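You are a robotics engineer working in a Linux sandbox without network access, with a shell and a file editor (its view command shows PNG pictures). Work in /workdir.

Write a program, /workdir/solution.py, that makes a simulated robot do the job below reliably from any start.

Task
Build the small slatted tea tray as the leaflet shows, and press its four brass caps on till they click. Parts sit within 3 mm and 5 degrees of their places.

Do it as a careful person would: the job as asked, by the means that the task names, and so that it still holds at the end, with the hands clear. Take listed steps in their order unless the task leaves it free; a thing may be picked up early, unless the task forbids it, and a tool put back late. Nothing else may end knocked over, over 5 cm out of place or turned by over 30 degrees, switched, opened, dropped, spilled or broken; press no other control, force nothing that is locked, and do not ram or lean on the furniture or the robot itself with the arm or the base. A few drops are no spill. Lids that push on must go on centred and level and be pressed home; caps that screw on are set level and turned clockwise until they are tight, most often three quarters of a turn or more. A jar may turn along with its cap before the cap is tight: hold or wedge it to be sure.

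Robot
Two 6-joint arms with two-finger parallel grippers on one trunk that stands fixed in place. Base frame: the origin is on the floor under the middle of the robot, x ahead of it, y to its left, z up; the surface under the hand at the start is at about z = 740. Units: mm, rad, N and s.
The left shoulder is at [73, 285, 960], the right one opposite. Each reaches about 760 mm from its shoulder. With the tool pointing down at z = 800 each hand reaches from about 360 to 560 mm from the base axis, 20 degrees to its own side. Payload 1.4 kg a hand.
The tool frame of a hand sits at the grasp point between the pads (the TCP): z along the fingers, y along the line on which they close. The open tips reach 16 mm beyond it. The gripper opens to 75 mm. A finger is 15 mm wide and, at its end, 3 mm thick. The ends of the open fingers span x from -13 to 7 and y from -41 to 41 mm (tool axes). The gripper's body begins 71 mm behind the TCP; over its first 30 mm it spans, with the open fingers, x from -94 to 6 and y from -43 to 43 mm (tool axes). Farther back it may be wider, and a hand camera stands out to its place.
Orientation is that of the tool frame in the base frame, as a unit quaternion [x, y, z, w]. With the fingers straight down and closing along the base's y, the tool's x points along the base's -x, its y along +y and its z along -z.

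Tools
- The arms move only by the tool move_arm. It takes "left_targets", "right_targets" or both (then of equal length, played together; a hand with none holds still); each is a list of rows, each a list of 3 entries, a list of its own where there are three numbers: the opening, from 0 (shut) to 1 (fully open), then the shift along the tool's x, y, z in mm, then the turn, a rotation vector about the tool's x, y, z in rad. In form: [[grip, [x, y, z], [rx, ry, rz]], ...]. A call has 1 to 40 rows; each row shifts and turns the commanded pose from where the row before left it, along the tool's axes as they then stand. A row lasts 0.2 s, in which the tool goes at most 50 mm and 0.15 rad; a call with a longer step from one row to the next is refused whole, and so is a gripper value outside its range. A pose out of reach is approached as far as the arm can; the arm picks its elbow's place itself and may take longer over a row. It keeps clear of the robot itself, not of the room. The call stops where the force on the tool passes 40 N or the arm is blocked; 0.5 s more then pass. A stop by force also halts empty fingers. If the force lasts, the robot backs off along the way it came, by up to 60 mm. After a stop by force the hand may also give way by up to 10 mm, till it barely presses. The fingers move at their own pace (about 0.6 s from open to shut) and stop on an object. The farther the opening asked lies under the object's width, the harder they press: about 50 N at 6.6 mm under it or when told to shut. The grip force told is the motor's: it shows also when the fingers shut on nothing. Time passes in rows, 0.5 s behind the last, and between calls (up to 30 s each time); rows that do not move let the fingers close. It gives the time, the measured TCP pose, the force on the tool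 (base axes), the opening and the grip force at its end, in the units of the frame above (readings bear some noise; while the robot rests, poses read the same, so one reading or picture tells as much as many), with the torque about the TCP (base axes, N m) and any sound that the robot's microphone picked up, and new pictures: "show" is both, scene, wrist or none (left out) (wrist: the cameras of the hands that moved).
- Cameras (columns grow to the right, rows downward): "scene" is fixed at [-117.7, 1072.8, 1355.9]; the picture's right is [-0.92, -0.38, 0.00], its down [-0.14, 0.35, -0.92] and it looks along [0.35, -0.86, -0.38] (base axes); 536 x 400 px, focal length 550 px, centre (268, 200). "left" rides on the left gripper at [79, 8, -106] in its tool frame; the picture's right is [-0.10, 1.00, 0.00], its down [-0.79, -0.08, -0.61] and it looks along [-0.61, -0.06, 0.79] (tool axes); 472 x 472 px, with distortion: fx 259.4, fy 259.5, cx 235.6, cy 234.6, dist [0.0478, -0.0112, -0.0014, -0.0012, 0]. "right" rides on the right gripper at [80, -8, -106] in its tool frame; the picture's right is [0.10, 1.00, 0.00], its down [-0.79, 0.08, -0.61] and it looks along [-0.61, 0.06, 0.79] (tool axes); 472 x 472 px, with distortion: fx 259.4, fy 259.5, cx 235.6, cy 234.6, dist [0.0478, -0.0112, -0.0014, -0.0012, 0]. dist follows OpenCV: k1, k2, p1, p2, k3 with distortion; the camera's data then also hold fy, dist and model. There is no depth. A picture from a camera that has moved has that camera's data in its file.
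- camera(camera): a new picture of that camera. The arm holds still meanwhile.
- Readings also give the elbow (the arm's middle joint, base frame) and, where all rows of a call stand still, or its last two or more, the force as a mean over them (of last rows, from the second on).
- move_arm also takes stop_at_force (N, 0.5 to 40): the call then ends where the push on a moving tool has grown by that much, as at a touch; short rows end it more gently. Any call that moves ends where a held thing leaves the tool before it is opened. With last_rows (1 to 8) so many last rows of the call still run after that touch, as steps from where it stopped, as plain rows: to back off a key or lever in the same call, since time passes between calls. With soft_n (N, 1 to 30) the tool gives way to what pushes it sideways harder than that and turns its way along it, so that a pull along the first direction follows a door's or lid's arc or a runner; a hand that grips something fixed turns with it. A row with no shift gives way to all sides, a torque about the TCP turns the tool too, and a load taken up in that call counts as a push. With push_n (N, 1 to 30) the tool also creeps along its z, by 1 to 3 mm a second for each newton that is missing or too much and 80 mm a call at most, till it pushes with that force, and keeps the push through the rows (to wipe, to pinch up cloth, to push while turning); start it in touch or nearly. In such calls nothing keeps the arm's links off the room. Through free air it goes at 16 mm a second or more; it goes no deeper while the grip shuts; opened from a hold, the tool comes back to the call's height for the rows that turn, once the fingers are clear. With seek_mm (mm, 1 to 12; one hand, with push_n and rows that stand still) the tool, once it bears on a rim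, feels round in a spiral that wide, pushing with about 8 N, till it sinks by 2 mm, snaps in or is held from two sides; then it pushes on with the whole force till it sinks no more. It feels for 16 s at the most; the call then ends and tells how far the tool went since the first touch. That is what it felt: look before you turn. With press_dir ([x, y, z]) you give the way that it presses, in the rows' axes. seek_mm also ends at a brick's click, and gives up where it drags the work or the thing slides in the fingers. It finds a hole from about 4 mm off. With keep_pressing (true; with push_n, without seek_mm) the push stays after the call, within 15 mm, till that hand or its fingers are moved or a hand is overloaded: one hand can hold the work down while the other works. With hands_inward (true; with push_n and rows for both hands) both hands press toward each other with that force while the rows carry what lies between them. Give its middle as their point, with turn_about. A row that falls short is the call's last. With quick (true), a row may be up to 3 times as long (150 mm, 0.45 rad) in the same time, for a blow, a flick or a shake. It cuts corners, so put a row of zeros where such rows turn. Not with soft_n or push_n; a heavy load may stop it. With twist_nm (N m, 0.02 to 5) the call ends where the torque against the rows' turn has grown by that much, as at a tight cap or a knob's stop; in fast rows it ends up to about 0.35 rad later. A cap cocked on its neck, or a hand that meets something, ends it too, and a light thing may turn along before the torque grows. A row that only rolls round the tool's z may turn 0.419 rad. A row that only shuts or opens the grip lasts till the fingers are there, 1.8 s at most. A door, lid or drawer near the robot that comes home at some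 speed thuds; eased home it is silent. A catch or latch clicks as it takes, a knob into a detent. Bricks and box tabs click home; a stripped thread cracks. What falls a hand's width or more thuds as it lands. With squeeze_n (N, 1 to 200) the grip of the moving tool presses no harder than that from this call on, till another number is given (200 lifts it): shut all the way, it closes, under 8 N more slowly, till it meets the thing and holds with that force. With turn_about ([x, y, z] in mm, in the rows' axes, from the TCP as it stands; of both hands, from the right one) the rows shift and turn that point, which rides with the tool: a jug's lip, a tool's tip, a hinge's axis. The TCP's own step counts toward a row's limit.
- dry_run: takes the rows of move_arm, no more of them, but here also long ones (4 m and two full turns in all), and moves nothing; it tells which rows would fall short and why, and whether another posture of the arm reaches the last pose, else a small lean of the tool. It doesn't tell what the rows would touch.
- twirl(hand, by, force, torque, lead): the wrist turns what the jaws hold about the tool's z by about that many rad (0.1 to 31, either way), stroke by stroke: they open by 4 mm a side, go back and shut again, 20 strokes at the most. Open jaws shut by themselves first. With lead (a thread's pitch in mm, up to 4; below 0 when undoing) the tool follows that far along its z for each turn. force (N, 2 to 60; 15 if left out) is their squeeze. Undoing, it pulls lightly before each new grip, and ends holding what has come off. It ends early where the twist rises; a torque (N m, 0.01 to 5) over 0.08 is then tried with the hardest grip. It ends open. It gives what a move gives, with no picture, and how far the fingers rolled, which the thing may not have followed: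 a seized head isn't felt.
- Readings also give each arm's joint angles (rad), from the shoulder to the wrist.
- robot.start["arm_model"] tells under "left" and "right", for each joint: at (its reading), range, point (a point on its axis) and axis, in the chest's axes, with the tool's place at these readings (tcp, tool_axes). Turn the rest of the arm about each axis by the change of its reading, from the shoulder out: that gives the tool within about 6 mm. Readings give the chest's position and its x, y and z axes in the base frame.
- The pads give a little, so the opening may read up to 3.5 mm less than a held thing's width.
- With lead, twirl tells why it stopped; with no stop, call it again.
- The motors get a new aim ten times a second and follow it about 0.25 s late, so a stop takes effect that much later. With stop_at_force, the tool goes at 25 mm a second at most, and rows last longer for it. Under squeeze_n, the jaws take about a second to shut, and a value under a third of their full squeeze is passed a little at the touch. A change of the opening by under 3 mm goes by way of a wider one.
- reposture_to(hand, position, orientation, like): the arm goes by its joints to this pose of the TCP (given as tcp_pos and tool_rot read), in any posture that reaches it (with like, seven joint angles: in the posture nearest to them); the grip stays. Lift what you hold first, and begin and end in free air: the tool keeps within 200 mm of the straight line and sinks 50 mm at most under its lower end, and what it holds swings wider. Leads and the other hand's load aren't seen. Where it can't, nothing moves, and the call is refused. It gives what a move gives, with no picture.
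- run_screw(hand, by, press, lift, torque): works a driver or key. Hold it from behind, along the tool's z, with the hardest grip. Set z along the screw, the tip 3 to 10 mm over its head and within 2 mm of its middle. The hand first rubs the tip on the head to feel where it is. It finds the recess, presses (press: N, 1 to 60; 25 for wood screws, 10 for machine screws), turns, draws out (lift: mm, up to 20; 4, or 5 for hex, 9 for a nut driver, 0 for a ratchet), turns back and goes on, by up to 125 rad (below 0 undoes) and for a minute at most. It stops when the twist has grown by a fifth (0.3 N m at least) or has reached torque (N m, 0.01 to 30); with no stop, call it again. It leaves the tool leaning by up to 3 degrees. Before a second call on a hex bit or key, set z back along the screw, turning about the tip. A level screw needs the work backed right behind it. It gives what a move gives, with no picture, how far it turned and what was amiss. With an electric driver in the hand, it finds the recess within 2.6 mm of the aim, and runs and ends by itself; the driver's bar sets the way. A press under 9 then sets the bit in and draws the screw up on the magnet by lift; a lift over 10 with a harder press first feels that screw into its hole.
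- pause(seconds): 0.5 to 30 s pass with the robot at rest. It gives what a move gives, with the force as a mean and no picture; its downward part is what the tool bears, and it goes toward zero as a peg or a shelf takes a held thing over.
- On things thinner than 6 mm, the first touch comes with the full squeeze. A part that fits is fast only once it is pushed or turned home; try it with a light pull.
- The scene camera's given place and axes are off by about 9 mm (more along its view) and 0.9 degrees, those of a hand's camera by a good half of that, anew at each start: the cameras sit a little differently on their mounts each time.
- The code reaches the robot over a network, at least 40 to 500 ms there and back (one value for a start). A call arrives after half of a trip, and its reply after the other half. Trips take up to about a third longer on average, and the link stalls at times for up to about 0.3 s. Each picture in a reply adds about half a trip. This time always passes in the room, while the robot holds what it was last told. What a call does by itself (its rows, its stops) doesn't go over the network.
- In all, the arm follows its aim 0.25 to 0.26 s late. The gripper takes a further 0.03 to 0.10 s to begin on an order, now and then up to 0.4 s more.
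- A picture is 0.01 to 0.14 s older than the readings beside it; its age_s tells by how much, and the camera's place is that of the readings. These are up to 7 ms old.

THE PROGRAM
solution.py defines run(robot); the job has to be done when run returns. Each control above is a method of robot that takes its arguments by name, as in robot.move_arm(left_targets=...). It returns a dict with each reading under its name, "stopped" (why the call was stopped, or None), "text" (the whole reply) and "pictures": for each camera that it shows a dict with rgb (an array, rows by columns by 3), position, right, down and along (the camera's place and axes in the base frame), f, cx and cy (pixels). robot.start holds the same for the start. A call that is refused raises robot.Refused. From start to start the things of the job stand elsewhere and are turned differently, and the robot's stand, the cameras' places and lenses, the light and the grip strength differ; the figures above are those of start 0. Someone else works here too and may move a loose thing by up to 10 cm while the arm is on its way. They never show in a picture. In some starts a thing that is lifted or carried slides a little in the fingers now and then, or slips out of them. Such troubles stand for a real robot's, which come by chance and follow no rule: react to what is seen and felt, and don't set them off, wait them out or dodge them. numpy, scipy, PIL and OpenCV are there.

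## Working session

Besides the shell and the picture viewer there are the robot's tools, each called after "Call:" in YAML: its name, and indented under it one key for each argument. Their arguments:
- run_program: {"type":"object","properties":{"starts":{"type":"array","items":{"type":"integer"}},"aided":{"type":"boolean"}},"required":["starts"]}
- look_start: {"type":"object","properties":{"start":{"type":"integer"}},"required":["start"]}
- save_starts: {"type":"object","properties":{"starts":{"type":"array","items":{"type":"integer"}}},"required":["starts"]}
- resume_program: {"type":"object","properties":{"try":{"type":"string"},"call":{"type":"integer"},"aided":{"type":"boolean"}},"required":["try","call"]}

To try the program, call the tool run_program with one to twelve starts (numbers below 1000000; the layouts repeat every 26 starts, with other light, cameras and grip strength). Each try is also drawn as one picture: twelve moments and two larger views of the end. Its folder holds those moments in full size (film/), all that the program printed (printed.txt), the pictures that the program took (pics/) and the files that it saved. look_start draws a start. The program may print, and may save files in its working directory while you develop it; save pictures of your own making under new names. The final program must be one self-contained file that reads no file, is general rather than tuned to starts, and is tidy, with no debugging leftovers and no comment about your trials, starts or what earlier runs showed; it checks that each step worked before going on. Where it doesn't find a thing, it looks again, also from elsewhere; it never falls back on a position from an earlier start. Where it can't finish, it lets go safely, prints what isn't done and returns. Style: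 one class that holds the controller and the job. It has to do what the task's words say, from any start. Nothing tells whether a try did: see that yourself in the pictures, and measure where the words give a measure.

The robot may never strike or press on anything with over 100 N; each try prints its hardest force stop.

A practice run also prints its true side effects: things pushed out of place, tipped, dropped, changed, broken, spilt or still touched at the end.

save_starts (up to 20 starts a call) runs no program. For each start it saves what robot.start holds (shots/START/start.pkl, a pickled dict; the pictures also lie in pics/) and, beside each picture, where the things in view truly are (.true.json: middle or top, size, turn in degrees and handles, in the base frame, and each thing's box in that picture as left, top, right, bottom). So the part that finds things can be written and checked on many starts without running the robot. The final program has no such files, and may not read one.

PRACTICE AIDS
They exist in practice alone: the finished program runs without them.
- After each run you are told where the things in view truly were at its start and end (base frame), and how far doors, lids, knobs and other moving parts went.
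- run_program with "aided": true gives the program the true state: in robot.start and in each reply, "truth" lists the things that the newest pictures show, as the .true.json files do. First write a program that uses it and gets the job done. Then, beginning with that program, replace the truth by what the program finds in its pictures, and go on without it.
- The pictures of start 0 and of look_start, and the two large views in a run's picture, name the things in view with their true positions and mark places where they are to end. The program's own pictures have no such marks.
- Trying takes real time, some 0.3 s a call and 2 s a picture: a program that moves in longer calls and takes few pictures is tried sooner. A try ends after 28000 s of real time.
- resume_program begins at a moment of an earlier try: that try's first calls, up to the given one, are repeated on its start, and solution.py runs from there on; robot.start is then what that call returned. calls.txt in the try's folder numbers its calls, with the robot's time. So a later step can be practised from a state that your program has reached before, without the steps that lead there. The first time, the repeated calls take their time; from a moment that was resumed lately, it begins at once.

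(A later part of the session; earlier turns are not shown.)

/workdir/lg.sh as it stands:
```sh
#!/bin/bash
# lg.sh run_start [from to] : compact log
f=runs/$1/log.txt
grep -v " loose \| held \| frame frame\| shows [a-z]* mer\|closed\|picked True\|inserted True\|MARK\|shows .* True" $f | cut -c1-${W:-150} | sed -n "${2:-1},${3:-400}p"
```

Call:
run_program:
  starts: [7,18,24,3,1,17,5,12]
  aided: true

```text
start 7: the program ran to its end; ended at 1081 s after 355 calls; force stops 0; side effects: none; picture: runs/028_start7/film.png
truly, at the start (base frame, mm): tea tray frame middle [425.0, 9.0, 773.0], turned -94.0 degrees; small drip pan middle [506.0, -324.0, 759.0], turned -180.0 degrees; tray slat middle [166.0, 300.0, 747.0], turned -90.0 degrees; tray slat middle [271.0, 343.0, 755.0], turned 92.0 degrees; tray slat middle [301.0, 270.0, 755.0], turned -90.0 degrees; tray slat middle [344.0, 270.0, 755.0], turned -90.0 degrees; tray slat middle [387.0, 270.0, 755.0], turned -90.0 degrees; tray slat middle [430.0, 270.0, 755.0], turned -90.0 degrees; notched bearer middle [634.0, 281.0, 749.0], turned -26.0 degrees; end rail middle [267.0, -218.0, 754.0], turned -89.0 degrees; notched bearer middle [495.0, 241.0, 757.0], turned 113.0 degrees; end rail middle [237.0, 0.0, 746.0], turned -33.0 degrees; brass cap middle [296.0, -336.0, 755.0], turned -77.0 degrees; brass cap middle [201.0, -117.0, 747.0], turned -79.0 degrees; brass cap middle [262.0, -109.0, 747.0], turned 79.0 degrees; brass cap middle [313.0, -257.0, 755.0], turned 26.0 degrees
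truly, at the end (base frame, mm): tea tray frame middle [424.0, 10.0, 773.0], turned -94.0 degrees; small drip pan middle [425.0, 9.0, 759.0], turned -93.0 degrees; tray slat middle [166.0, 300.0, 747.0], turned -90.0 degrees; tray slat middle [434.0, 9.0, 779.0], turned -94.0 degrees; tray slat middle [392.0, 11.0, 779.0], turned -94.0 degrees; tray slat middle [455.0, 8.0, 779.0], turned 86.0 degrees; tray slat middle [371.0, 14.0, 779.0], turned 86.0 degrees; tray slat middle [476.0, 6.0, 779.0], turned 86.0 degrees; notched bearer middle [420.0, -51.0, 772.0], turned -4.0 degrees; end rail middle [267.0, -218.0, 754.0], turned -89.0 degrees; notched bearer middle [428.0, 70.0, 772.0], turned 176.0 degrees; end rail middle [237.0, 0.0, 746.0], turned -33.0 degrees; brass cap middle [296.0, -336.0, 755.0], turned -77.0 degrees; brass cap middle [262.0, -109.0, 747.0], turned 79.0 degrees; brass cap middle [313.0, -257.0, 755.0], turned 26.0 degrees; checked towel middle [294.0, 650.0, 762.0], its own corners [[202.0, 749.0, 771.0], [202.0, 543.0, 774.0], [389.0, 556.0, 746.0], [400.0, 767.0, 746.0]], 36% lying open
Setback: the left arm stopped: a pose was out of reach
Setback: the left arm stopped: a pose was out of reach
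Setback: the left arm stopped: a pose was out of reach
Setback: the left arm stopped: a pose was out of reach
Setback: the left arm stopped: a pose was out of reach
Not done. Still to be set in: slat, rail, rail, cap, cap, cap, cap
filled pbbsssss------- 1081.3 355 {'pan': 1, 'bearer': 7, 'slat': 6}

start 18: the program ran to its end; ended at 1141 s after 450 calls; force stops 0; side effects: none; picture: runs/028_start18/film.png
truly, at the start (base frame, mm): tea tray frame middle [547.0, -38.0, 773.0], turned 90.0 degrees; small drip pan middle [536.0, -413.0, 759.0], turned 87.0 degrees; tray slat middle [304.0, 292.0, 755.0], turned -82.0 degrees; tray slat middle [358.0, 220.0, 755.0], turned -90.0 degrees; tray slat middle [401.0, 220.0, 755.0], turned -90.0 degrees; tray slat middle [444.0, 220.0, 755.0], turned -90.0 degrees; tray slat middle [487.0, 220.0, 755.0], turned -90.0 degrees; tray slat middle [530.0, 220.0, 755.0], turned -90.0 degrees; notched bearer middle [582.0, 224.0, 757.0], turned 81.0 degrees; end rail middle [433.0, -310.0, 754.0], turned -90.0 degrees; notched bearer middle [665.0, 255.0, 754.0], turned -59.0 degrees; end rail middle [374.0, -82.0, 746.0], turned 51.0 degrees; brass cap middle [557.0, -207.0, 755.0], turned 57.0 degrees; brass cap middle [283.0, -12.0, 747.0], turned 66.0 degrees; brass cap middle [379.0, -462.0, 748.0], turned -171.0 degrees; brass cap middle [290.0, -284.0, 747.0], turned -135.0 degrees
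truly, at the end (base frame, mm): tea tray frame middle [419.0, -42.0, 773.0], turned 72.0 degrees; small drip pan middle [420.0, -41.0, 759.0], turned 72.0 degrees; tray slat middle [409.0, -38.0, 779.0], turned 72.0 degrees; tray slat middle [429.0, -44.0, 779.0], turned 72.0 degrees; tray slat middle [449.0, -52.0, 779.0], turned -108.0 degrees; tray slat middle [469.0, -59.0, 779.0], turned -107.0 degrees; tray slat middle [389.0, -32.0, 779.0], turned 72.0 degrees; tray slat middle [369.0, -26.0, 779.0], turned 73.0 degrees; notched bearer middle [437.0, 15.0, 772.0], turned 162.0 degrees; end rail middle [386.0, -144.0, 792.0], turned 163.0 degrees; notched bearer middle [401.0, -99.0, 772.0], turned -18.0 degrees; end rail middle [451.0, 60.0, 792.0], turned -17.0 degrees; brass cap middle [337.0, -128.0, 805.0], turned 84.0 degrees; brass cap middle [402.0, 76.0, 805.0], turned -131.0 degrees; brass cap middle [501.0, 44.0, 805.0], turned 138.0 degrees; brass cap middle [436.0, -160.0, 805.0], turned 147.0 degrees
The tray is built.
filled pbbssssssrrcccc 1140.8 450 {'pan': 1, 'bearer': 2, 'slat': 8, 'rail': 2, 'cap': 4}

start 24: the program ran to its end; ended at 1473 s after 538 calls; force stops 0; side effects: none; picture: runs/028_start24/film.png
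truly, at the start (base frame, mm): tea tray frame middle [498.0, -39.0, 773.0], turned -86.0 degrees; small drip pan middle [540.0, -310.0, 759.0], turned -90.0 degrees; tray slat middle [315.0, 220.0, 755.0], turned -90.0 degrees; tray slat middle [358.0, 220.0, 755.0], turned -90.0 degrees; tray slat middle [401.0, 220.0, 755.0], turned -90.0 degrees; tray slat middle [444.0, 220.0, 755.0], turned -90.0 degrees; tray slat middle [485.0, 202.0, 755.0], turned -96.0 degrees; tray slat middle [530.0, 220.0, 755.0], turned -90.0 degrees; notched bearer middle [574.0, 251.0, 757.0], turned 92.0 degrees; end rail middle [433.0, -310.0, 754.0], turned -90.0 degrees; notched bearer middle [634.0, 315.0, 757.0], turned 81.0 degrees; end rail middle [347.0, -75.0, 746.0], turned 110.0 degrees; brass cap middle [629.0, -292.0, 747.0], turned -87.0 degrees; brass cap middle [393.0, -442.0, 748.0], turned 0.0 degrees; brass cap middle [398.0, -168.0, 747.0], turned -63.0 degrees; brass cap middle [287.0, -328.0, 748.0], turned 91.0 degrees
truly, at the end (base frame, mm): tea tray frame middle [382.0, -23.0, 773.0], turned -93.0 degrees; small drip pan middle [382.0, -22.0, 759.0], turned 87.0 degrees; tray slat middle [372.0, -24.0, 779.0], turned -93.0 degrees; tray slat middle [414.0, -26.0, 779.0], turned -93.0 degrees; tray slat middle [330.0, -20.0, 779.0], turned 87.0 degrees; tray slat middle [435.0, -27.0, 779.0], turned -93.0 degrees; tray slat middle [351.0, -21.0, 779.0], turned 87.0 degrees; tray slat middle [392.0, -25.0, 779.0], turned -93.0 degrees; notched bearer middle [385.0, 36.0, 772.0], turned -3.0 degrees; end rail middle [376.0, -130.0, 792.0], turned 177.0 degrees; notched bearer middle [379.0, -84.0, 772.0], turned -3.0 degrees; end rail middle [388.0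, 83.0, 792.0], turned -3.0 degrees; brass cap middle [336.0, 86.0, 805.0], turned -1.0 degrees; brass cap middle [428.0, -133.0, 805.0], turned 26.0 degrees; brass cap middle [324.0, -127.0, 805.0], turned 175.0 degrees; brass cap middle [440.0, 80.0, 805.0], turned -52.0 degrees
Setback: the right camera has not seen the frame well enough
The tray is built.
filled pbbssssssrrcccc 1472.4 538 {'pan': 1, 'bearer': 2, 'slat': 6, 'rail': 2, 'cap': 4}

start 3: the program ran to its end; ended at 1117 s after 377 calls; force stops 0; side effects: none; picture: runs/028_start3/film.png
truly, at the start (base frame, mm): tea tray frame middle [492.0, -131.0, 773.0], turned -94.0 degrees; small drip pan middle [545.0, -399.0, 759.0], turned -91.0 degrees; tray slat middle [315.0, 120.0, 755.0], turned -90.0 degrees; tray slat middle [358.0, 120.0, 755.0], turned -90.0 degrees; tray slat middle [401.0, 120.0, 755.0], turned -90.0 degrees; tray slat middle [444.0, 120.0, 755.0], turned -90.0 degrees; tray slat middle [269.0, 174.0, 747.0], turned -90.0 degrees; tray slat middle [530.0, 120.0, 755.0], turned -90.0 degrees; notched bearer middle [573.0, 120.0, 757.0], turned -90.0 degrees; end rail middle [438.0, -397.0, 754.0], turned -91.0 degrees; notched bearer middle [719.0, 136.0, 749.0], turned 33.0 degrees; end rail middle [386.0, -374.0, 754.0], turned -94.0 degrees; brass cap middle [333.0, -286.0, 755.0], turned 71.0 degrees; brass cap middle [320.0, -76.0, 747.0], turned 135.0 degrees; brass cap middle [332.0, -509.0, 755.0], turned -75.0 degrees; brass cap middle [438.0, -576.0, 747.0], turned -57.0 degrees
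truly, at the end (base frame, mm): tea tray frame middle [493.0, -131.0, 773.0], turned -94.0 degrees; small drip pan middle [493.0, -131.0, 759.0], turned -94.0 degrees; tray slat middle [547.0, -133.0, 785.0], turned -96.0 degrees; tray slat middle [443.0, -123.0, 785.0], turned -97.0 degrees; tray slat middle [273.0, -93.0, 747.0], turned -86.0 degrees; tray slat middle [444.0, 120.0, 755.0], turned -90.0 degrees; tray slat middle [524.0, -128.0, 785.0], turned -94.0 degrees; tray slat middle [530.0, 120.0, 755.0], turned -90.0 degrees; notched bearer middle [497.0, -71.0, 772.0], turned -4.0 degrees; end rail middle [438.0, -397.0, 754.0], turned -91.0 degrees; notched bearer middle [488.0, -191.0, 772.0], turned 176.0 degrees; end rail middle [386.0, -374.0, 754.0], turned -94.0 degrees; brass cap middle [333.0, -286.0, 755.0], turned 71.0 degrees; brass cap middle [320.0, -76.0, 747.0], turned 135.0 degrees; brass cap middle [332.0, -509.0, 755.0], turned -75.0 degrees; brass cap middle [438.0, -576.0, 747.0], turned -57.0 degrees
Setback: the frame is not where it was
Setback: the frame is not where it was
Setback: the frame is not where it was
Setback: the frame is not where it was
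Setback: the frame is not where it was
Not done. Still to be set in: slat, slat, slat, rail, rail, cap, cap, cap, cap
filled pbbsss--------- 1117.0 377 {'pan': 1, 'bearer': 2, 'slat': 5}

start 1: the program ran to its end; ended at 1210 s after 500 calls; force stops 0; side effects: none; picture: runs/028_start1/film.png
truly, at the start (base frame, mm): tea tray frame middle [581.0, 5.0, 773.0], turned -104.0 degrees; small drip pan middle [616.0, -299.0, 759.0], turned -93.0 degrees; tray slat middle [365.0, 270.0, 755.0], turned -90.0 degrees; tray slat middle [408.0, 270.0, 755.0], turned -90.0 degrees; tray slat middle [322.0, 149.0, 747.0], turned 91.0 degrees; tray slat middle [456.0, 345.0, 755.0], turned 98.0 degrees; tray slat middle [537.0, 270.0, 755.0], turned -90.0 degrees; tray slat middle [580.0, 270.0, 755.0], turned -90.0 degrees; notched bearer middle [623.0, 270.0, 757.0], turned -90.0 degrees; end rail middle [438.0, -226.0, 754.0], turned -30.0 degrees; notched bearer middle [796.0, 323.0, 749.0], turned -37.0 degrees; end rail middle [396.0, -417.0, 751.0], turned 118.0 degrees; brass cap middle [394.0, 114.0, 747.0], turned -77.0 degrees; brass cap middle [332.0, -88.0, 747.0], turned -126.0 degrees; brass cap middle [413.0, -108.0, 747.0], turned -90.0 degrees; brass cap middle [331.0, -294.0, 747.0], turned 34.0 degrees
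truly, at the end (base frame, mm): tea tray frame middle [462.0, 15.0, 773.0], turned -88.0 degrees; small drip pan middle [462.0, 14.0, 759.0], turned -87.0 degrees; tray slat middle [473.0, 16.0, 779.0], turned 92.0 degrees; tray slat middle [432.0, 14.0, 779.0], turned 92.0 degrees; tray slat middle [411.0, 12.0, 779.0], turned 92.0 degrees; tray slat middle [516.0, 17.0, 779.0], turned -88.0 degrees; tray slat middle [495.0, 17.0, 779.0], turned 92.0 degrees; tray slat middle [453.0, 15.0, 779.0], turned 92.0 degrees; notched bearer middle [460.0, 75.0, 772.0], turned -177.0 degrees; end rail middle [458.0, 122.0, 792.0], turned 3.0 degrees; notched bearer middle [465.0, -45.0, 772.0], turned 2.0 degrees; end rail middle [467.0, -92.0, 792.0], turned -177.0 degrees; brass cap middle [510.0, 124.0, 805.0], turned 0.0 degrees; brass cap middle [519.0, -90.0, 805.0], turned 85.0 degrees; brass cap middle [406.0, 120.0, 805.0], turned 3.0 degrees; brass cap middle [415.0, -94.0, 805.0], turned -39.0 degrees
The tray is built.
filled pbbssssssrrcccc 1210.2 500 {'pan': 1, 'bearer': 2, 'slat': 8, 'rail': 2, 'cap': 10}

start 17: the program ran to its end; ended at 1738 s after 664 calls; force stops 0; side effects: none; picture: runs/028_start17/film.png
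truly, at the start (base frame, mm): tea tray frame middle [597.0, 15.0, 773.0], turned -91.0 degrees; small drip pan middle [640.0, -260.0, 759.0], turned -90.0 degrees; tray slat middle [377.0, 105.0, 747.0], turned -92.0 degrees; tray slat middle [458.0, 270.0, 755.0], turned -90.0 degrees; tray slat middle [501.0, 270.0, 755.0], turned -90.0 degrees; tray slat middle [544.0, 270.0, 755.0], turned -90.0 degrees; tray slat middle [425.0, 81.0, 751.0], turned -87.0 degrees; tray slat middle [630.0, 270.0, 755.0], turned -90.0 degrees; notched bearer middle [721.0, 138.0, 755.0], turned 98.0 degrees; end rail middle [483.0, -275.0, 754.0], turned 27.0 degrees; notched bearer middle [786.0, 277.0, 753.0], turned -31.0 degrees; end rail middle [450.0, -455.0, 746.0], turned -166.0 degrees; brass cap middle [381.0, -169.0, 747.0], turned 103.0 degrees; brass cap middle [493.0, 33.0, 747.0], turned -18.0 degrees; brass cap middle [386.0, -60.0, 747.0], turned -150.0 degrees; brass cap middle [732.0, -95.0, 747.0], turned 8.0 degrees
truly, at the end (base frame, mm): tea tray frame middle [436.0, 14.0, 773.0], turned -88.0 degrees; small drip pan middle [435.0, 13.0, 759.0], turned -88.0 degrees; tray slat middle [488.0, 15.0, 779.0], turned -88.0 degrees; tray slat middle [404.0, 14.0, 779.0], turned 92.0 degrees; tray slat middle [467.0, 16.0, 779.0], turned 92.0 degrees; tray slat middle [383.0, 13.0, 779.0], turned 92.0 degrees; tray slat middle [446.0, 15.0, 779.0], turned -88.0 degrees; tray slat middle [425.0, 14.0, 779.0], turned 92.0 degrees; notched bearer middle [433.0, 74.0, 772.0], turned -178.0 degrees; end rail middle [439.0, -93.0, 792.0], turned 2.0 degrees; notched bearer middle [437.0, -46.0, 772.0], turned 2.0 degrees; end rail middle [432.0, 121.0, 792.0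], turned -178.0 degrees; brass cap middle [387.0, -95.0, 805.0], turned 45.0 degrees; brass cap middle [491.0, -92.0, 805.0], turned 74.0 degrees; brass cap middle [380.0, 119.0, 805.0], turned 151.0 degrees; brass cap middle [732.0, -95.0, 747.0], turned 8.0 degrees
Setback: no hand can take a slat to its seat
Setback: no hand can take a slat to its seat
Setback: no hand can take a slat to its seat
Setback: the cap has been moved
Setback: the cap has been moved
Not done. Still to be set in: cap
filled pbbssssssrrccc- 1737.8 664 {'pan': 6, 'bearer': 3, 'slat': 7, 'rail': 2, 'cap': 9}

start 5: the program ran to its end; ended at 1033 s after 361 calls; force stops 0; side effects: none; picture: runs/028_start5/film.png
truly, at the start (base frame, mm): tea tray frame middle [392.0, 1.0, 773.0], turned 176.0 degrees; small drip pan middle [484.0, -387.0, 759.0], turned 61.0 degrees; tray slat middle [215.0, 220.0, 755.0], turned -90.0 degrees; tray slat middle [258.0, 220.0, 755.0], turned -90.0 degrees; tray slat middle [331.0, 250.0, 755.0], turned 87.0 degrees; tray slat middle [387.0, 220.0, 755.0], turned -90.0 degrees; tray slat middle [438.0, 292.0, 755.0], turned -87.0 degrees; notched bearer middle [479.0, 228.0, 757.0], turned 92.0 degrees; end rail middle [239.0, -509.0, 746.0], turned 160.0 degrees; notched bearer middle [525.0, 292.0, 757.0], turned -73.0 degrees; end rail middle [227.0, -370.0, 754.0], turned 179.0 degrees; brass cap middle [358.0, -212.0, 755.0], turned 55.0 degrees; brass cap middle [437.0, -110.0, 747.0], turned 77.0 degrees; brass cap middle [449.0, -170.0, 747.0], turned 115.0 degrees; brass cap middle [211.0, -143.0, 747.0], turned -108.0 degrees; slat board middle [365.0, 220.0, 744.0], turned -90.0 degrees
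truly, at the end (base frame, mm): tea tray frame middle [392.0, 1.0, 773.0], turned 176.0 degrees; tray slat middle [392.0, 11.0, 779.0], turned 176.0 degrees; tray slat middle [394.0, 32.0, 779.0], turned 176.0 degrees; tray slat middle [171.0, 244.0, 747.0], turned 96.0 degrees; tray slat middle [390.0, -31.0, 779.0], turned 176.0 degrees; tray slat middle [396.0, 53.0, 779.0], turned -4.0 degrees; tray slat middle [389.0, -52.0, 779.0], turned 177.0 degrees; end rail middle [239.0, -509.0, 746.0], turned 160.0 degrees; end rail middle [227.0, -370.0, 754.0], turned 179.0 degrees; brass cap middle [358.0, -212.0, 755.0], turned 55.0 degrees; brass cap middle [211.0, -143.0, 747.0], turned -108.0 degrees; checked towel middle [294.0, 600.0, 762.0], its own corners [[202.0, 699.0, 771.0], [202.0, 493.0, 774.0], [389.0, 506.0, 746.0], [400.0, 717.0, 746.0]], 36% lying open; pan board middle [360.0, -310.0, 744.0], turned -90.0 degrees; bamboo washing basket middle [400.0, 600.0, 777.0], turned -90.0 degrees; slat board middle [365.0, 220.0, 744.0], turned -90.0 degrees
Setback: the right arm stopped: a pose was out of reach
Setback: the left arm stopped: a pose was out of reach
Setback: the left arm stopped: a pose was out of reach
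Setback: the left arm stopped: a pose was out of reach
Setback: the left arm stopped: a pose was out of reach
Not done. Still to be set in: slat, rail, rail, cap, cap, cap, cap
filled pbbsssss------- 1033.3 361 {'pan': 1, 'bearer': 2, 'slat': 12}

start 12: the program ran to its end; ended at 1414 s after 524 calls; force stops 0; side effects: none; picture: runs/028_start12/film.png
truly, at the start (base frame, mm): tea tray frame middle [371.0, -82.0, 773.0], turned 160.0 degrees; small drip pan middle [515.0, -426.0, 759.0], turned -4.0 degrees; tray slat middle [209.0, 249.0, 755.0], turned 93.0 degrees; tray slat middle [258.0, 170.0, 755.0], turned -90.0 degrees; tray slat middle [301.0, 170.0, 755.0], turned -90.0 degrees; tray slat middle [344.0, 170.0, 755.0], turned -90.0 degrees; tray slat middle [387.0, 170.0, 755.0], turned -90.0 degrees; tray slat middle [430.0, 170.0, 755.0], turned -90.0 degrees; notched bearer middle [564.0, 232.0, 755.0], turned 3.0 degrees; end rail middle [393.0, -318.0, 754.0], turned 171.0 degrees; notched bearer middle [516.0, 120.0, 757.0], turned -102.0 degrees; end rail middle [208.0, -498.0, 752.0], turned 61.0 degrees; brass cap middle [269.0, -311.0, 755.0], turned 39.0 degrees; brass cap middle [300.0, -491.0, 747.0], turned -166.0 degrees; brass cap middle [376.0, -412.0, 755.0], turned 16.0 degrees; brass cap middle [212.0, -190.0, 747.0], turned -162.0 degrees
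truly, at the end (base frame, mm): tea tray frame middle [371.0, -81.0, 773.0], turned 160.0 degrees; small drip pan middle [372.0, -82.0, 759.0], turned -20.0 degrees; tray slat middle [209.0, 249.0, 755.0], turned 93.0 degrees; tray slat middle [363.0, -126.0, 785.0], turned 165.0 degrees; tray slat middle [558.0, -435.0, 747.0], turned 96.0 degrees; tray slat middle [344.0, 170.0, 755.0], turned -90.0 degrees; tray slat middle [457.0, 315.0, 747.0], turned -2.0 degrees; tray slat middle [389.0, -32.0, 779.0], turned -21.0 degrees; notched bearer middle [315.0, -60.0, 772.0], turned -110.0 degrees; end rail middle [393.0, -318.0, 754.0], turned 171.0 degrees; notched bearer middle [427.0, -102.0, 772.0], turned -110.0 degrees; end rail middle [208.0, -498.0, 752.0], turned 61.0 degrees; brass cap middle [269.0, -311.0, 755.0], turned 38.0 degrees; brass cap middle [300.0, -491.0, 747.0], turned -166.0 degrees; brass cap middle [376.0, -412.0, 755.0], turned 16.0 degrees; brass cap middle [212.0, -190.0, 747.0], turned -162.0 degrees
Setback: the bearer does not go in
Setback: the slat is not seen in its seat
Setback: the slat does not go in
Setback: the slat does not go in
Setback: the slat does not go in
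Not done. Still to be set in: slat, slat, slat, slat, slat, rail, rail, cap, cap, cap, cap
filled pbbs----------- 1414.3 524 {'pan': 1, 'bearer': 11, 'slat': 26}
```

```bash
cd /workdir; sort -n mem.txt | tail -1; grep -h MEM runs/028*/log.txt; W=200 ./lg.sh 028_start7 | sed -n '/MARK/!p' | tail -48
```

```text
1770
[500 1210s] MEM 254 cpu 102
[524 1414s] MEM 263 cpu 94
[664 1738s] MEM 307 cpu 170
[450 1141s] MEM 254 cpu 82
[538 1472s] MEM 281 cpu 112
[377 1117s] MEM 268 cpu 87
[361 1033s] MEM 259 cpu 89
[355 1081s] MEM 253 cpu 78
[239 661s] INSERT slat [  0.  -10.5  32. ] q [-0.68, 0.95, 1.12, 1.04, -0.04, -0.95]
[246 682s]   enter slat #0 shift [-1.2 -0.8] depth 13.8 F [-6.  5.  3.]
[247 683s]   release at [0.8 0.7 1.9] [ 54.7  11.1 171.1]
[249 686s] GRASP slat left cost 13.9 direct True at [167.  301.4 738.8] tool [25.9 -9.5 22.3] lean -5.0 side -40.0
[251 691s] TEXT left hand out of reach, approached as far as the arm can: row 3 (row 3: the arm would meet the robot's body; short by 6.0 mm and 0.017 rad)
[251 693s] REGAIN
[253 694s] call reposture_to time_s: 695.0 | left_tcp_pos: [192.6, 326.5, 840.7] | left_tool_rot: [0.659, 0.664, -0.284, -0.209] | left
[253 694s] PRINT Setback: the left arm stopped: a pose was out of reach
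[253 694s]    at play:1179 < land:1275 < grasp:1636 < pick:1655 < fetch:1871 < fill_seats:1896 < build:1910
[254 697s] LOOK ROUND
[273 768s] STOCK rail[265, -220, 747]:1.05 rail[236, 1, 738]:1.05 cap[313, -258, 745]:0.92 slat[167, 302, 735]:0.91 cap[294, -339, 745]:0.90 cap[199, -120, 741]:0.78 cap[260, -113, 741]:0.73
[273 768s] frame [425.4  10.2 737.1] 86.2
[273 768s] GRASP slat left cost 16.3 direct True at [167.4 302.3 735.5] tool [25.9 -9.5 22.3] lean -5.0 side -40.0
[276 787s] TEXT left hand out of reach, approached as far as the arm can: row 4 (row 4: the arm would meet the robot's body; short by 7.0 mm and 0.105 rad)
[276 788s] REGAIN
[278 790s] call reposture_to time_s: 790.6 | left_tcp_pos: [192.3, 326.2, 838.2] | left_tool_rot: [0.657, 0.666, -0.285, -0.21] | left_
[278 790s] PRINT Setback: the left arm stopped: a pose was out of reach
[278 790s]    at play:1179 < land:1275 < grasp:1636 < pick:1655 < fetch:1871 < fill_seats:1896 < build:1910
[279 792s] LOOK ROUND
[298 864s] STOCK rail[265, -221, 747]:1.05 rail[236, 1, 738]:1.05 slat[167, 302, 741]:0.99 cap[313, -258, 745]:0.94 cap[294, -339, 744]:0.86 cap[199, -120, 740]:0.81 cap[260, -112, 739]:0.81
[298 864s] frame [425.4  10.1 737.4] 86.2
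[298 864s] GRASP slat left cost 17.9 direct True at [166.9 302.5 740.7] tool [25.  -9.2 22. ] lean 0.0 side -40.0
[301 882s] TEXT left hand out of reach, approached as far as the arm can: row 2 (row 2: the arm would meet the robot's body; short by 3.0 mm and 0.0 rad)
[301 883s] REGAIN
[303 884s] call reposture_to time_s: 885.4 | left_tcp_pos: [191.4, 325.9, 843.2] | left_tool_rot: [0.67, 0.655, -0.251, -0.245] | left_
[303 884s] PRINT Setback: the left arm stopped: a pose was out of reach
[303 884s]    at play:1179 < land:1275 < grasp:1636 < pick:1655 < fetch:1871 < fill_seats:1896 < build:1910
[304 887s] LOOK ROUND
[323 959s] STOCK rail[265, -220, 747]:1.06 rail[236, 1, 739]:1.04 cap[313, -258, 745]:0.94 cap[294, -339, 745]:0.94 slat[167, 304, 739]:0.87 cap[199, -120, 740]:0.83 cap[260, -113, 740]:0.78
[323 959s] frame [424.9  10.4 737.4] 86.1
[323 959s] GRASP slat left cost 18.2 direct True at [166.8 304.1 739.4] tool [-25.9 -12.6  22.3] lean -4.0 side 48.0
[326 976s] TEXT left hand out of reach, approached as far as the arm can: row 5 (row 5: the arm would meet the robot's body; short by 12.0 mm and 0.035 rad)
[326 977s] REGAIN
[328 979s] call reposture_to time_s: 979.7 | left_tcp_pos: [195.2, 274.7, 835.9] | left_tool_rot: [-0.64, 0.654, 0.309, -0.26] | left_c
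[328 979s] PRINT Setback: the left arm stopped: a pose was out of reach
[328 979s]    at play:1179 < land:1275 < grasp:1636 < pick:1655 < fetch:1871 < fill_seats:1896 < build:1910
[329 982s] LOOK ROUND
[348 1051s] STOCK rail[236, 2, 739]:1.06 rail[266, -221, 747]:1.05 cap[313, -258, 744]:0.94 slat[167, 303, 742]:0.88 cap[294, -339, 744]:0.86 cap[261, -112, 739]:0.85 cap[200, -121, 740]:0.81
[348 1051s] frame [425.5  10.7 737.7] 86.2
[348 1051s] GRASP slat left cost 18.0 direct True at [166.8 303.3 741.8] tool [ 25.  -12.3  22. ] lean 0.0 side -48.0
[351 1070s] TEXT left hand out of reach, approached as far as the arm can: row 2 (row 2: the arm would meet the robot's body; short by 4.0 mm and 0.017 rad)
[351 1072s] REGAIN
[353 1073s] call reposture_to time_s: 1073.8 | left_tcp_pos: [190.4, 325.5, 843.0] | left_tool_rot: [0.652, 0.636, -0.295, -0.29] | left
[353 1073s] PRINT Setback: the left arm stopped: a pose was out of reach
[353 1073s]    at play:1179 < land:1275 < grasp:1636 < pick:1655 < fetch:1871 < fill_seats:1896 < build:1910
[355 1081s] PRINT Not done. Still to be set in: slat, rail, rail, cap, cap, cap, cap
[355 1081s] MEM 253 cpu 78
[355 1081s] PRINT filled pbbsssss------- 1081.3 355 {'pan': 1, 'bearer': 7, 'slat': 6}
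```

```bash
cd /workdir && W=190 ./lg.sh 028_start3 | cut -c1-190 | head -90
```

```text
[50 158s] STOCK pan[542, -403, 748]:0.86 slat[314, 121, 746]:1.06 slat[446, 124, 746]:1.05 slat[358, 121, 746]:1.05 slat[530, 121, 745]:1.05 rail[439, -399, 747]:1.02 slat[400, 121, 745]:1.0
[50 158s] frame [ 493.3 -130.2  739.9] 85.8
[50 158s] GRASP pan right cost 0.0 direct True at [ 541.6 -402.6  748.2] tool [ 0.   0.  22.3] lean 0.0 side 0.0
[61 201s] INSERT pan [0.  0.  7.5] q [0.47, 0.92, 1.17, 0.98, 0.02, 1.1]
[69 222s]   enter pan #0 shift [-1.6 -0.6] depth 14.7 F [ 1.  1. -0.]
[70 224s]   release at [-2.8 -1.1  0.7] [ 0.1  0.2 -0.3]
[78 256s] IDENTIFY bearer [573.3 121.7 748.3] 90.0 | err [0.2 1.7 0.3]
[78 256s] GRASP bearer left cost 1.7 direct True at [573.3 121.7 748.3] tool [25.5 -0.  19.9] lean -30.0 side 0.0
[89 283s] INSERT bearer [60.  0. 23.] q [-0.79, 1.03, 0.97, 0.72, 0.35, 0.64]
[97 309s]   enter bearer #0 shift [1.7 2.3] depth 13.6 F [-6.  7.  0.]
[98 311s]   release at [ 2.1  1.9 -0.8] [-0.3  0.1 -0.1]
[104 330s] IDENTIFY bearer [720.6 138.4 742.2] 33.0 | err [1.4 2.5 2.2]
[104 330s] GRASP bearer left cost 8.9 direct False at [720.6 138.4 742.2] tool [-47.3   2.9  19.1] lean -34.0 side -16.0
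[114 351s] PUT DOWN bearer
[119 365s] GRASP bearer right cost 0.0 direct True at [374.4 -96.1 740.5] tool [ 0.   0.  19.3] lean 0.0 side 0.0
[128 389s] INSERT bearer [-60.   0.  23.] q [0.23, 0.91, 1.21, 0.97, 0.0, -0.23]
[136 412s]   enter bearer #0 shift [-1.3 -1.2] depth 13.4 F [ 2. -1.  2.]
[137 414s]   release at [-0.8 -1.4  0.9] [-0.1 -0.1 -0. ]
[139 417s] GRASP slat right cost 0.1 direct True at [313.5 121.4 746.2] tool [-25.9   0.   21.7] lean -6.0 side 0.0
[147 433s] INSERT slat [  0.  -52.5  32. ] q [0.34, 1.04, 0.93, 1.07, 0.11, 1.23]
[153 449s]   enter slat #0 shift [3.2 0. ] depth 9.7 F [6. 2. 1.]
[160 464s]   enter slat #1 shift [ 4.2 -1.4] depth 9.4 F [6. 2. 2.]
[166 478s]   enter slat #2 shift [-1. -2.] depth 10.3 F [-1. -1.  1.]
[167 479s]   release at [-1.2 -1.4  1.5] [-0.  -0.3 -0.4]
[169 482s]   shows slat [  0.  -52.5  32. ] False
[170 489s]   v78 med frame mer 1.00 sup 1.00 col 0.92 n 123 moved [ 3.4  2.3 -2.3] [0.1 0.  0.2] sd [0.2 0.1 0.1] | err [0.1 1.1 0.3] 
[170 489s] GRASP slat right cost 0.1 direct True at [357.5 121.4 745.7] tool [-25.9   0.   21.7] lean -6.0 side 0.0
[180 512s] INSERT slat [ 0.  52.5 32. ] q [0.45, 0.65, 1.64, 0.74, 0.11, 1.13]
[188 532s]   enter slat #0 shift [ 6.1 -0.1] depth 10.0 F [1. 1. 4.]
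[189 533s]   release at [8.3 0.1 2. ] [ 0.3 -1.1 -0.2]
[191 536s]   shows slat [ 0.  52.5 32. ] False
[192 542s]   v85 med frame mer 0.75 sup 0.63 col 0.90 n 152 moved [-0.6 -0.2 -1.9] [ 0.1 -0.  -0.2] sd [0.1 0.1 0.1] | err [-0.5 -0.1  0.4] 
[192 542s]   shows slat [ 0.  52.5 32. ] False
[193 547s]   v86 med frame mer 0.89 sup 0.84 col 0.90 n 305 moved [ 1.7 -0.4  0.5] [-0.1  0.1  0.1] sd [0.  0.1 0.1] | err [-0.1  1.7  0.8] 
[193 547s]   shows slat [ 0.  52.5 32. ] False
[194 551s]   v87 med frame mer 0.79 sup 0.69 col 0.91 n 291 moved [-0.9 -0.5 -0.7] [ 0.   0.1 -0.2] sd [0.  0.1 0.1] | err [0.4 0.7 0.1] 
[194 551s]   shows slat [ 0.  52.5 32. ] False
[195 557s]   v88 med frame mer 0.84 sup 0.76 col 0.85 n 169 moved [ 0.1  0.3 -0.6] [ 0.1 -0.1  0.1] sd [0.1 0.1 0.1] | err [ 0.1  0.8 -0.4] 
[195 557s] GRASP slat right cost 0.1 direct True at [267.7 175.6 739.5] tool [-25.9   0.   21.7] lean -6.0 side 0.0
[205 577s] INSERT slat [  0.  -31.5  32. ] q [0.36, 0.94, 1.14, 0.96, 0.09, 1.21]
[211 593s]   enter slat #0 shift [ 3.6 -0.6] depth 13.5 F [-2. -1.  5.]
[212 594s]   release at [ 5.4 -0.2  1.2] [ 0.1 -0.3  0. ]
[214 597s] GRASP slat right cost 0.2 direct True at [399.7 121.3 745.5] tool [-26.9   0.   22. ] lean -12.0 side 0.0
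[224 616s] INSERT slat [ 0.  31.5 32. ] q [0.39, 0.66, 1.59, 0.73, 0.2, 1.18]
[225 620s] PRINT Setback: the frame is not where it was
[225 620s]    at observe_frame:1481 < insert:1752 < fetch:1875 < fill_seats:1896 < build:1910
[226 622s] PUT DOWN slat
[233 636s] LOOK ROUND
[252 705s] STOCK slat[531, 121, 745]:1.06 slat[444, 122, 749]:1.06 rail[438, -399, 748]:1.03 slat[343, -159, 739]:0.98 cap[335, -286, 745]:0.93 rail[387, -376, 745]:0.92 cap[438, -579, 739]:
[252 705s] frame [ 492.7 -131.3  738.2] 86.0
[252 705s] GRASP slat right cost 0.4 direct True at [ 343.3 -158.7  738.8] tool [-25.9   0.   21.7] lean -6.0 side 0.0
[260 736s] INSERT slat [ 0.  31.5 32. ] q [0.42, 0.7, 1.55, 0.77, 0.1, 1.16]
[261 739s] PRINT Setback: the frame is not where it was
[261 739s]    at observe_frame:1481 < insert:1752 < fetch:1875 < fill_seats:1896 < build:1910
[262 741s] PUT DOWN slat
[268 753s] LOOK ROUND
[287 823s] STOCK slat[357, -123, 739]:1.07 slat[445, 122, 748]:1.05 slat[530, 122, 745]:1.05 rail[438, -400, 748]:1.02 cap[335, -286, 744]:0.91 rail[387, -376, 745]:0.91 cap[438, -578, 740]:
[287 823s] frame [ 493.2 -131.4  738.5] 86.1
[287 823s] GRASP slat right cost 0.5 direct True at [ 357.  -123.3  738.7] tool [-25.   -1.4  21.1] lean 0.0 side 8.0
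[297 857s] INSERT slat [ 0.  31.5 32. ] q [0.45, 0.8, 1.4, 0.92, 0.04, 1.12]
[298 860s] PRINT Setback: the frame is not where it was
[298 860s]    at observe_frame:1481 < insert:1752 < fetch:1875 < fill_seats:1896 < build:1910
[299 862s] PUT DOWN slat
[305 874s] LOOK ROUND
[324 944s] STOCK slat[530, 122, 745]:1.06 slat[445, 122, 748]:1.06 rail[438, -399, 748]:1.02 slat[351, -132, 738]:1.01 cap[335, -286, 744]:0.94 rail[387, -376, 744]:0.92 cap[438, -579, 741]:
[324 944s] frame [ 493.3 -131.3  738. ] 86.0
[324 944s] GRASP slat right cost 0.6 direct True at [ 351.1 -131.9  737.5] tool [-40.    0.   21.3] lean 0.0 side 0.0
[332 974s] INSERT slat [ 0.  31.5 32. ] q [0.43, 0.74, 1.52, 0.82, 0.0, 1.15]
[333 977s] PRINT Setback: the frame is not where it was
[333 977s]    at observe_frame:1481 < insert:1752 < fetch:1875 < fill_seats:1896 < build:1910
[334 979s] PUT DOWN slat
[340 991s] LOOK ROUND
[359 1060s] STOCK slat[531, 121, 745]:1.06 slat[445, 122, 749]:1.06 rail[439, -399, 748]:1.03 slat[358, -132, 738]:1.02 cap[334, -286, 745]:0.96 rail[387, -376, 744]:0.92 cap[334, -515, 744]
[359 1060s] frame [ 493.5 -131.4  738.5] 86.0
[359 1060s] GRASP slat right cost 0.1 direct True at [ 358.2 -131.7  737.7] tool [-25.    0.   21.3] lean 0.0 side 0.0
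[368 1094s] INSERT slat [ 0.  31.5 32. ] q [0.46, 0.77, 1.46, 0.85, -0.01, 1.12]
[369 1097s] PRINT Setback: the frame is not where it was
[369 1097s]    at observe_frame:1481 < insert:1752 < fetch:1875 < fill_seats:1896 < build:1910
[370 1099s] PUT DOWN slat
[377 1117s] PRINT Not done. Still to be set in: slat, slat, slat, rail, rail, cap, cap, cap, cap
[377 1117s] MEM 268 cpu 87
[377 1117s] PRINT filled pbbsss--------- 1117.0 377 {'pan': 1, 'bearer': 2, 'slat': 5}
```

```bash
cd /workdir && sed -n '/^\[139 /,/^\[226 /p' runs/028_start3/log.txt | cut -c1-210
```

```text
[139 417s]   v69 frame frame mer 0.97 sup 0.96 col 0.89 n 131 moved [0.6 0.8 1.9] [ 0.1 -0.1  0.1] sd [0.1 0.1 0.1] | err [0.4 0.4 1.8] 
[139 417s]   v69 shows bearer mer 0.96 sup 0.94 col 0.96 n 121 moved [ 0.8 -0.3  1.7] [-0.   0.4 -0.1] sd [0.2 0.1 0.4] | err [-0.8 -0.1  3.5] 
[139 417s]   shows bearer [-60.   0.  23.] True
[139 417s] MARK bearer [-60.   0.  23.] True
[139 417s]   inserted True
[139 417s] GRASP slat right cost 0.1 direct True at [313.5 121.4 746.2] tool [-25.9   0.   21.7] lean -6.0 side 0.0
[140 421s]   v70 loose slat mer 1.00 sup 1.00 col 0.98 n 98 moved [ 2.2 -0.7  2.2] [ 3.4 -0.9 -0.1] sd [0.2 0.1 0.9] | err [-0.8  3.4  0.4] 
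[143 427s]   v71 loose slat mer 0.99 sup 0.98 col 1.00 n 95 moved [ 0.4  0.4 -0.2] [ 0.   0.1 -0. ] sd [0.1 0.1 0.6] | err [-1.2  4.5 -0. ] 
[146 432s]   closed 12.9 hold [-1.6 -0.1 -0.1] [-0.4 -0.   0. ]
[147 433s]   v72 held slat mer 0.98 sup 0.97 col 1.00 n 50 moved [ 0.8  0.3 -0.2] [ 0.5  0.6 -0.2] sd [0.2 0.2 1. ] | err [-0.3  4.3  1.1] 
[147 433s]   picked True tips 7.1
[147 433s] INSERT slat [  0.  -52.5  32. ] q [0.34, 1.04, 0.93, 1.07, 0.11, 1.23]
[148 437s]   v73 held slat mer 0.98 sup 0.97 col 1.00 n 52 moved [-1.8 -0.  -0.7] [-0.1  1.4  0.2] sd [0.1 0.1 0.3] | err [ 1.6  0.8 -2.7] 
[148 437s]   v73 frame frame mer 0.97 sup 0.96 col 0.97 n 94 moved [ 0.5 -1.6 -0.7] [0.1 0.2 0.1] sd [0.1 0.1 0.2] | err [1.9 0.9 1.1] 
[151 441s]   v74 held slat mer 0.95 sup 0.93 col 1.00 n 51 moved [-0.1  0.1  0.1] [-0.  -0.   0.1] sd [0.1 0.1 0.3] | err [ 1.5  0.6 -1.2] 
[151 441s]   v74 frame frame mer 0.97 sup 0.95 col 0.97 n 58 moved [ 0.2 -0.5  1. ] [-0.  -0.2 -0.1] sd [0.1 0.1 0.2] | err [2.4 1.  2. ] 
[153 449s]   enter slat #0 shift [3.2 0. ] depth 9.7 F [6. 2. 1.]
[156 453s]   v75 held slat mer 0.92 sup 0.88 col 1.00 n 51 moved [0.1 0.1 0.3] [-0.  -0.7  0.3] sd [0.1 0.1 0.3] | err [ 1.   0.4 -3.2] 
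[156 453s]   v75 frame frame mer 0.99 sup 0.98 col 0.95 n 60 moved [-0.2  0.5 -1.5] [-0. -0.  0.] sd [0.1 0.1 0.2] | err [0.9 0.7 0.5] 
[160 464s]   enter slat #1 shift [ 4.2 -1.4] depth 9.4 F [6. 2. 2.]
[163 469s]   v76 held slat mer 0.98 sup 0.97 col 1.00 n 50 moved [0.2 0.  0.3] [ 0.  -0.7  0.1] sd [0.1 0.1 0.4] | err [ 1.3  0.5 -2.9] 
[163 469s]   v76 frame frame mer 1.00 sup 1.00 col 0.98 n 62 moved [ 0.3 -0.3  0.4] [0. 0. 0.] sd [0.1 0.1 0.2] | err [1.2 1.  0.9] 
[166 478s]   enter slat #2 shift [-1. -2.] depth 10.3 F [-1. -1.  1.]
[167 479s]   release at [-1.2 -1.4  1.5] [-0.  -0.3 -0.4]
[169 482s]   v77 frame frame mer 0.99 sup 0.98 col 0.92 n 84 moved [-3.4 -1.1  1.7] [ 0.   0.1 -0.3] sd [0.1 0.1 0.2] | err [ 2.1 -2.4  2.6] 
[169 482s]   v77 shows slat mer 0.93 sup 0.90 col 1.00 n 75 moved [-0.5  3.  -0. ] [-0.9 -0.2  3.6] sd [0.4 0.2 0.6] | err [ 2.3 -5.7 -3.5] 
[169 482s]   shows slat [  0.  -52.5  32. ] False
[170 489s]   v78 med frame mer 1.00 sup 1.00 col 0.92 n 123 moved [ 3.4  2.3 -2.3] [0.1 0.  0.2] sd [0.2 0.1 0.1] | err [0.1 1.1 0.3] 
[170 489s]   v78 shows slat mer 0.90 sup 0.84 col 1.00 n 82 moved [ 0.2 -0.6  1.9] [-0.2 -0.7 -0.3] sd [0.5 0.4 0.4] | err [ 3.9 -1.7 -3.9] 
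[170 489s]   shows slat [  0.  -52.5  32. ] True
[170 489s] MARK slat [  0.  -52.5  32. ] True
[170 489s]   inserted True
[170 489s] GRASP slat right cost 0.1 direct True at [357.5 121.4 745.7] tool [-25.9   0.   21.7] lean -6.0 side 0.0
[171 496s]   v79 loose slat mer 0.99 sup 0.98 col 1.00 n 98 moved [ 3.9 -0.1  1. ] [ 8.2 -1.  -0.4] sd [0.2 0.1 1.1] | err [-0.5  5.  -1.2] 
[174 501s]   v80 loose slat mer 0.99 sup 0.98 col 1.00 n 94 moved [ 0.   0.3 -0.4] [-0.1  0.   0.1] sd [0.1 0.1 0.6] | err [-0.7  5.1 -0.4] 
[179 510s]   closed 13.1 hold [-0.8 -0.1 -0.2] [-0.5  0.1  0.2]
[180 512s]   v81 held slat mer 0.97 sup 0.96 col 1.00 n 51 moved [ 0.6  0.3 -0.4] [ 0.6  0.5 -0.3] sd [0.2 0.2 1. ] | err [0.1 4.6 1.4] 
[180 512s]   picked True tips 7.4
[180 512s] INSERT slat [ 0.  52.5 32. ] q [0.45, 0.65, 1.64, 0.74, 0.11, 1.13]
[181 515s]   v82 held slat mer 0.94 sup 0.91 col 1.00 n 51 moved [ 0.4 -0.  -0.1] [-0.1  0.6  0.2] sd [0.2 0.1 0.4] | err [ 0.5  3.1 -2.8] 
[181 515s]   v82 frame frame mer 0.84 sup 0.76 col 0.96 n 179 moved [-0.7  0.1  0.4] [0.7 0.7 0.3] sd [0.1 0.1 0.2] | err [0.3 0.8 0.7] 
[184 520s]   v83 held slat mer 0.97 sup 0.95 col 1.00 n 50 moved [-0.2  0.2 -0. ] [-0.   0.3  0.2] sd [0.2 0.1 0.4] | err [ 0.2  2.8 -2.6] 
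[184 520s]   v83 frame frame mer 0.80 sup 0.70 col 0.96 n 149 moved [-0.1 -0.2  0.5] [ 0.  -0.2 -0.1] sd [0.1 0.1 0.2] | err [0.5 0.6 1.2] 
[188 532s]   enter slat #0 shift [ 6.1 -0.1] depth 10.0 F [1. 1. 4.]
[189 533s]   release at [8.3 0.1 2. ] [ 0.3 -1.1 -0.2]
[191 536s]   v84 frame frame mer 0.87 sup 0.80 col 0.96 n 159 moved [0.1 0.8 1.1] [-0.  -0.2  0.1] sd [0.2 0.1 0.1] | err [-0.3  0.6  2.3] 
[191 536s]   v84 shows slat mer 0.94 sup 0.91 col 0.98 n 72 moved [-0.3 -1.8 -0.5] [ 1.1 -0.  -1.8] sd [0.3 0.1 0.7] | err [-1.7 -4.1 -3.5] 
[191 536s]   shows slat [ 0.  52.5 32. ] False
[192 542s]   v85 med frame mer 0.75 sup 0.63 col 0.90 n 152 moved [-0.6 -0.2 -1.9] [ 0.1 -0.  -0.2] sd [0.1 0.1 0.1] | err [-0.5 -0.1  0.4] 
[192 542s]   v85 shows slat mer 0.89 sup 0.84 col 1.00 n 80 moved [-0.5 -1.7  0.5] [ 0.   0.3 -1.1] sd [0.4 0.1 0.6] | err [-2.2 -4.9 -5. ] 
[192 542s]   shows slat [ 0.  52.5 32. ] False
[193 547s]   v86 med frame mer 0.89 sup 0.84 col 0.90 n 305 moved [ 1.7 -0.4  0.5] [-0.1  0.1  0.1] sd [0.  0.1 0.1] | err [-0.1  1.7  0.8] 
[193 547s]   v86 shows slat mer 0.60 sup 0.40 col 1.00 n 58 moved [-0.8 -1.6  0.8] [ 0.4 -0.4  0.2] sd [0.1 0.3 0.4] | err [-2.  -3.6 -4.4] BAD
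[193 547s]   shows slat [ 0.  52.5 32. ] False
[194 551s]   v87 med frame mer 0.79 sup 0.69 col 0.91 n 291 moved [-0.9 -0.5 -0.7] [ 0.   0.1 -0.2] sd [0.  0.1 0.1] | err [0.4 0.7 0.1] 
[194 551s]   v87 shows slat mer 0.53 sup 0.29 col 0.99 n 57 moved [-0.4 -0.6  1.8] [ 0.1 -0.6 -0.6] sd [0.3 0.5 0.4] | err [-2.4 -3.9 -4. ] BAD
[194 551s]   shows slat [ 0.  52.5 32. ] False
[195 557s]   v88 med frame mer 0.84 sup 0.76 col 0.85 n 169 moved [ 0.1  0.3 -0.6] [ 0.1 -0.1  0.1] sd [0.1 0.1 0.1] | err [ 0.1  0.8 -0.4] 
[195 557s]   v88 shows slat mer 0.84 sup 0.81 col 0.80 n 78 moved [-0.2 -0.7  0.2] [ 0.2 -0.1 -0.6] sd [0.5 0.2 0.5] | err [-2.5 -3.7 -6.2] 
[195 557s]   shows slat [ 0.  52.5 32. ] True
[195 557s] MARK slat [ 0.  52.5 32. ] True
[195 557s]   inserted True
[195 557s] GRASP slat right cost 0.1 direct True at [267.7 175.6 739.5] tool [-25.9   0.   21.7] lean -6.0 side 0.0
[196 562s]   v89 loose slat mer 1.00 sup 1.00 col 0.99 n 98 moved [ 2.7 -0.3  2.7] [ 3.9 -0.5 -0.1] sd [0.2 0.1 0.9] | err [-0.9  4.1  2.3] 
[198 565s]   v90 loose slat mer 0.99 sup 0.99 col 0.97 n 94 moved [0.  0.2 0.3] [ 0.   0.5 -0. ] sd [0.1 0.1 0.6] | err [-1.1  4.2  2.5] 
[204 575s]   closed 13.0 hold [1.  0.  1.6] [ 0.2  1.  -0.1]
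[205 577s]   v91 held slat mer 1.00 sup 1.00 col 0.95 n 49 moved [ 0.2  0.2 -0.4] [ 0.5  0.5 -0.2] sd [0.2 0.1 0.8] | err [-1.   3.4  3.5] 
[205 577s]   picked True tips 5.4
[205 577s] INSERT slat [  0.  -31.5  32. ] q [0.36, 0.94, 1.14, 0.96, 0.09, 1.21]
[206 581s]   v92 held slat mer 0.97 sup 0.96 col 1.00 n 49 moved [-0.4 -0.1 -0.5] [-0.2  1.4  0.2] sd [0.2 0.1 0.4] | err [ 0.9  0.3 -1.5] 
[206 581s]   v92 frame frame mer 0.88 sup 0.82 col 0.89 n 252 moved [ 0.  -0.7  1.5] [ 0.1 -0.1 -0. ] sd [0.1 0.1 0.2] | err [0.8 0.8 1.1] 
[209 586s]   v93 held slat mer 0.98 sup 0.96 col 1.00 n 48 moved [-0.   0.1  0.1] [-0.1  0.2  0.2] sd [0.2 0.1 0.4] | err [ 0.6  1.1 -1.6] 
[209 586s]   v93 frame frame mer 0.83 sup 0.75 col 0.89 n 202 moved [0.7 0.3 1. ] [-0.1 -0.8  0.2] sd [0.1 0.1 0.1] | err [0.4 1.  2.1] 
[211 593s]   enter slat #0 shift [ 3.6 -0.6] depth 13.5 F [-2. -1.  5.]
[212 594s]   release at [ 5.4 -0.2  1.2] [ 0.1 -0.3  0. ]
[214 597s]   v94 frame frame mer 0.77 sup 0.65 col 0.92 n 215 moved [-0.7  0.1  1. ] [-0.2  0.5 -0.2] sd [0.1 0.1 0.2] | err [0.2 0.7 3.1] 
[214 597s]   v94 shows slat mer 0.95 sup 0.93 col 0.97 n 96 moved [0.2 0.7 0.2] [ 0.8 -0.3  0.2] sd [0.3 0.1 0.6] | err [ 0.  -4.4 -2.6] 
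[214 597s]   shows slat [  0.  -31.5  32. ] True
[214 597s] MARK slat [  0.  -31.5  32. ] True
[214 597s]   inserted True
[214 597s] GRASP slat right cost 0.2 direct True at [399.7 121.3 745.5] tool [-26.9   0.   22. ] lean -12.0 side 0.0
[215 601s]   v95 loose slat mer 0.99 sup 0.99 col 1.00 n 95 moved [ 4.  -1.4  1.7] [ 0.7 -0.5 -0.1] sd [0.3 0.3 0.7] | err [ 0.1  5.1 -0.7] 
[217 604s]   v96 loose slat mer 0.98 sup 0.96 col 1.00 n 97 moved [1.2 0.3 1.4] [2.  0.1 0.2] sd [0.2 0.1 0.5] | err [0.  6.1 1.4] 
[223 614s]   closed 12.9 hold [-2.3 -0.1 -0.7] [-0.3 -0.2  0.1]
[224 616s]   v97 held slat mer 0.98 sup 0.97 col 0.96 n 57 moved [-3.2  0.4 -0.4] [ 0.4 -0.1 -0.2] sd [0.2 0.1 0.7] | err [-0.2  2.9  1.6] 
[224 616s]   picked True tips 8.6
[224 616s] INSERT slat [ 0.  31.5 32. ] q [0.39, 0.66, 1.59, 0.73, 0.2, 1.18]
[225 620s]   v98 held slat mer 0.94 sup 0.91 col 1.00 n 58 moved [-0.6 -0.2 -0.5] [-0.2  1.7  0.1] sd [0.2 0.1 0.3] | err [ 0.2  0.6 -2.6] 
[225 620s]   v98 frame frame mer 0.64 sup 0.45 col 0.86 n 278 moved [ 1.2 -0.1 -2.9] [ 0.7  0.1 -0.4] sd [0.2 0.1 0.1] | err [0.9 2.1 0.2] BAD
[225 620s] PRINT Setback: the frame is not where it was
[225 620s]    at observe_frame:1481 < insert:1752 < fetch:1875 < fill_seats:1896 < build:1910
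[226 622s] PUT DOWN slat
```

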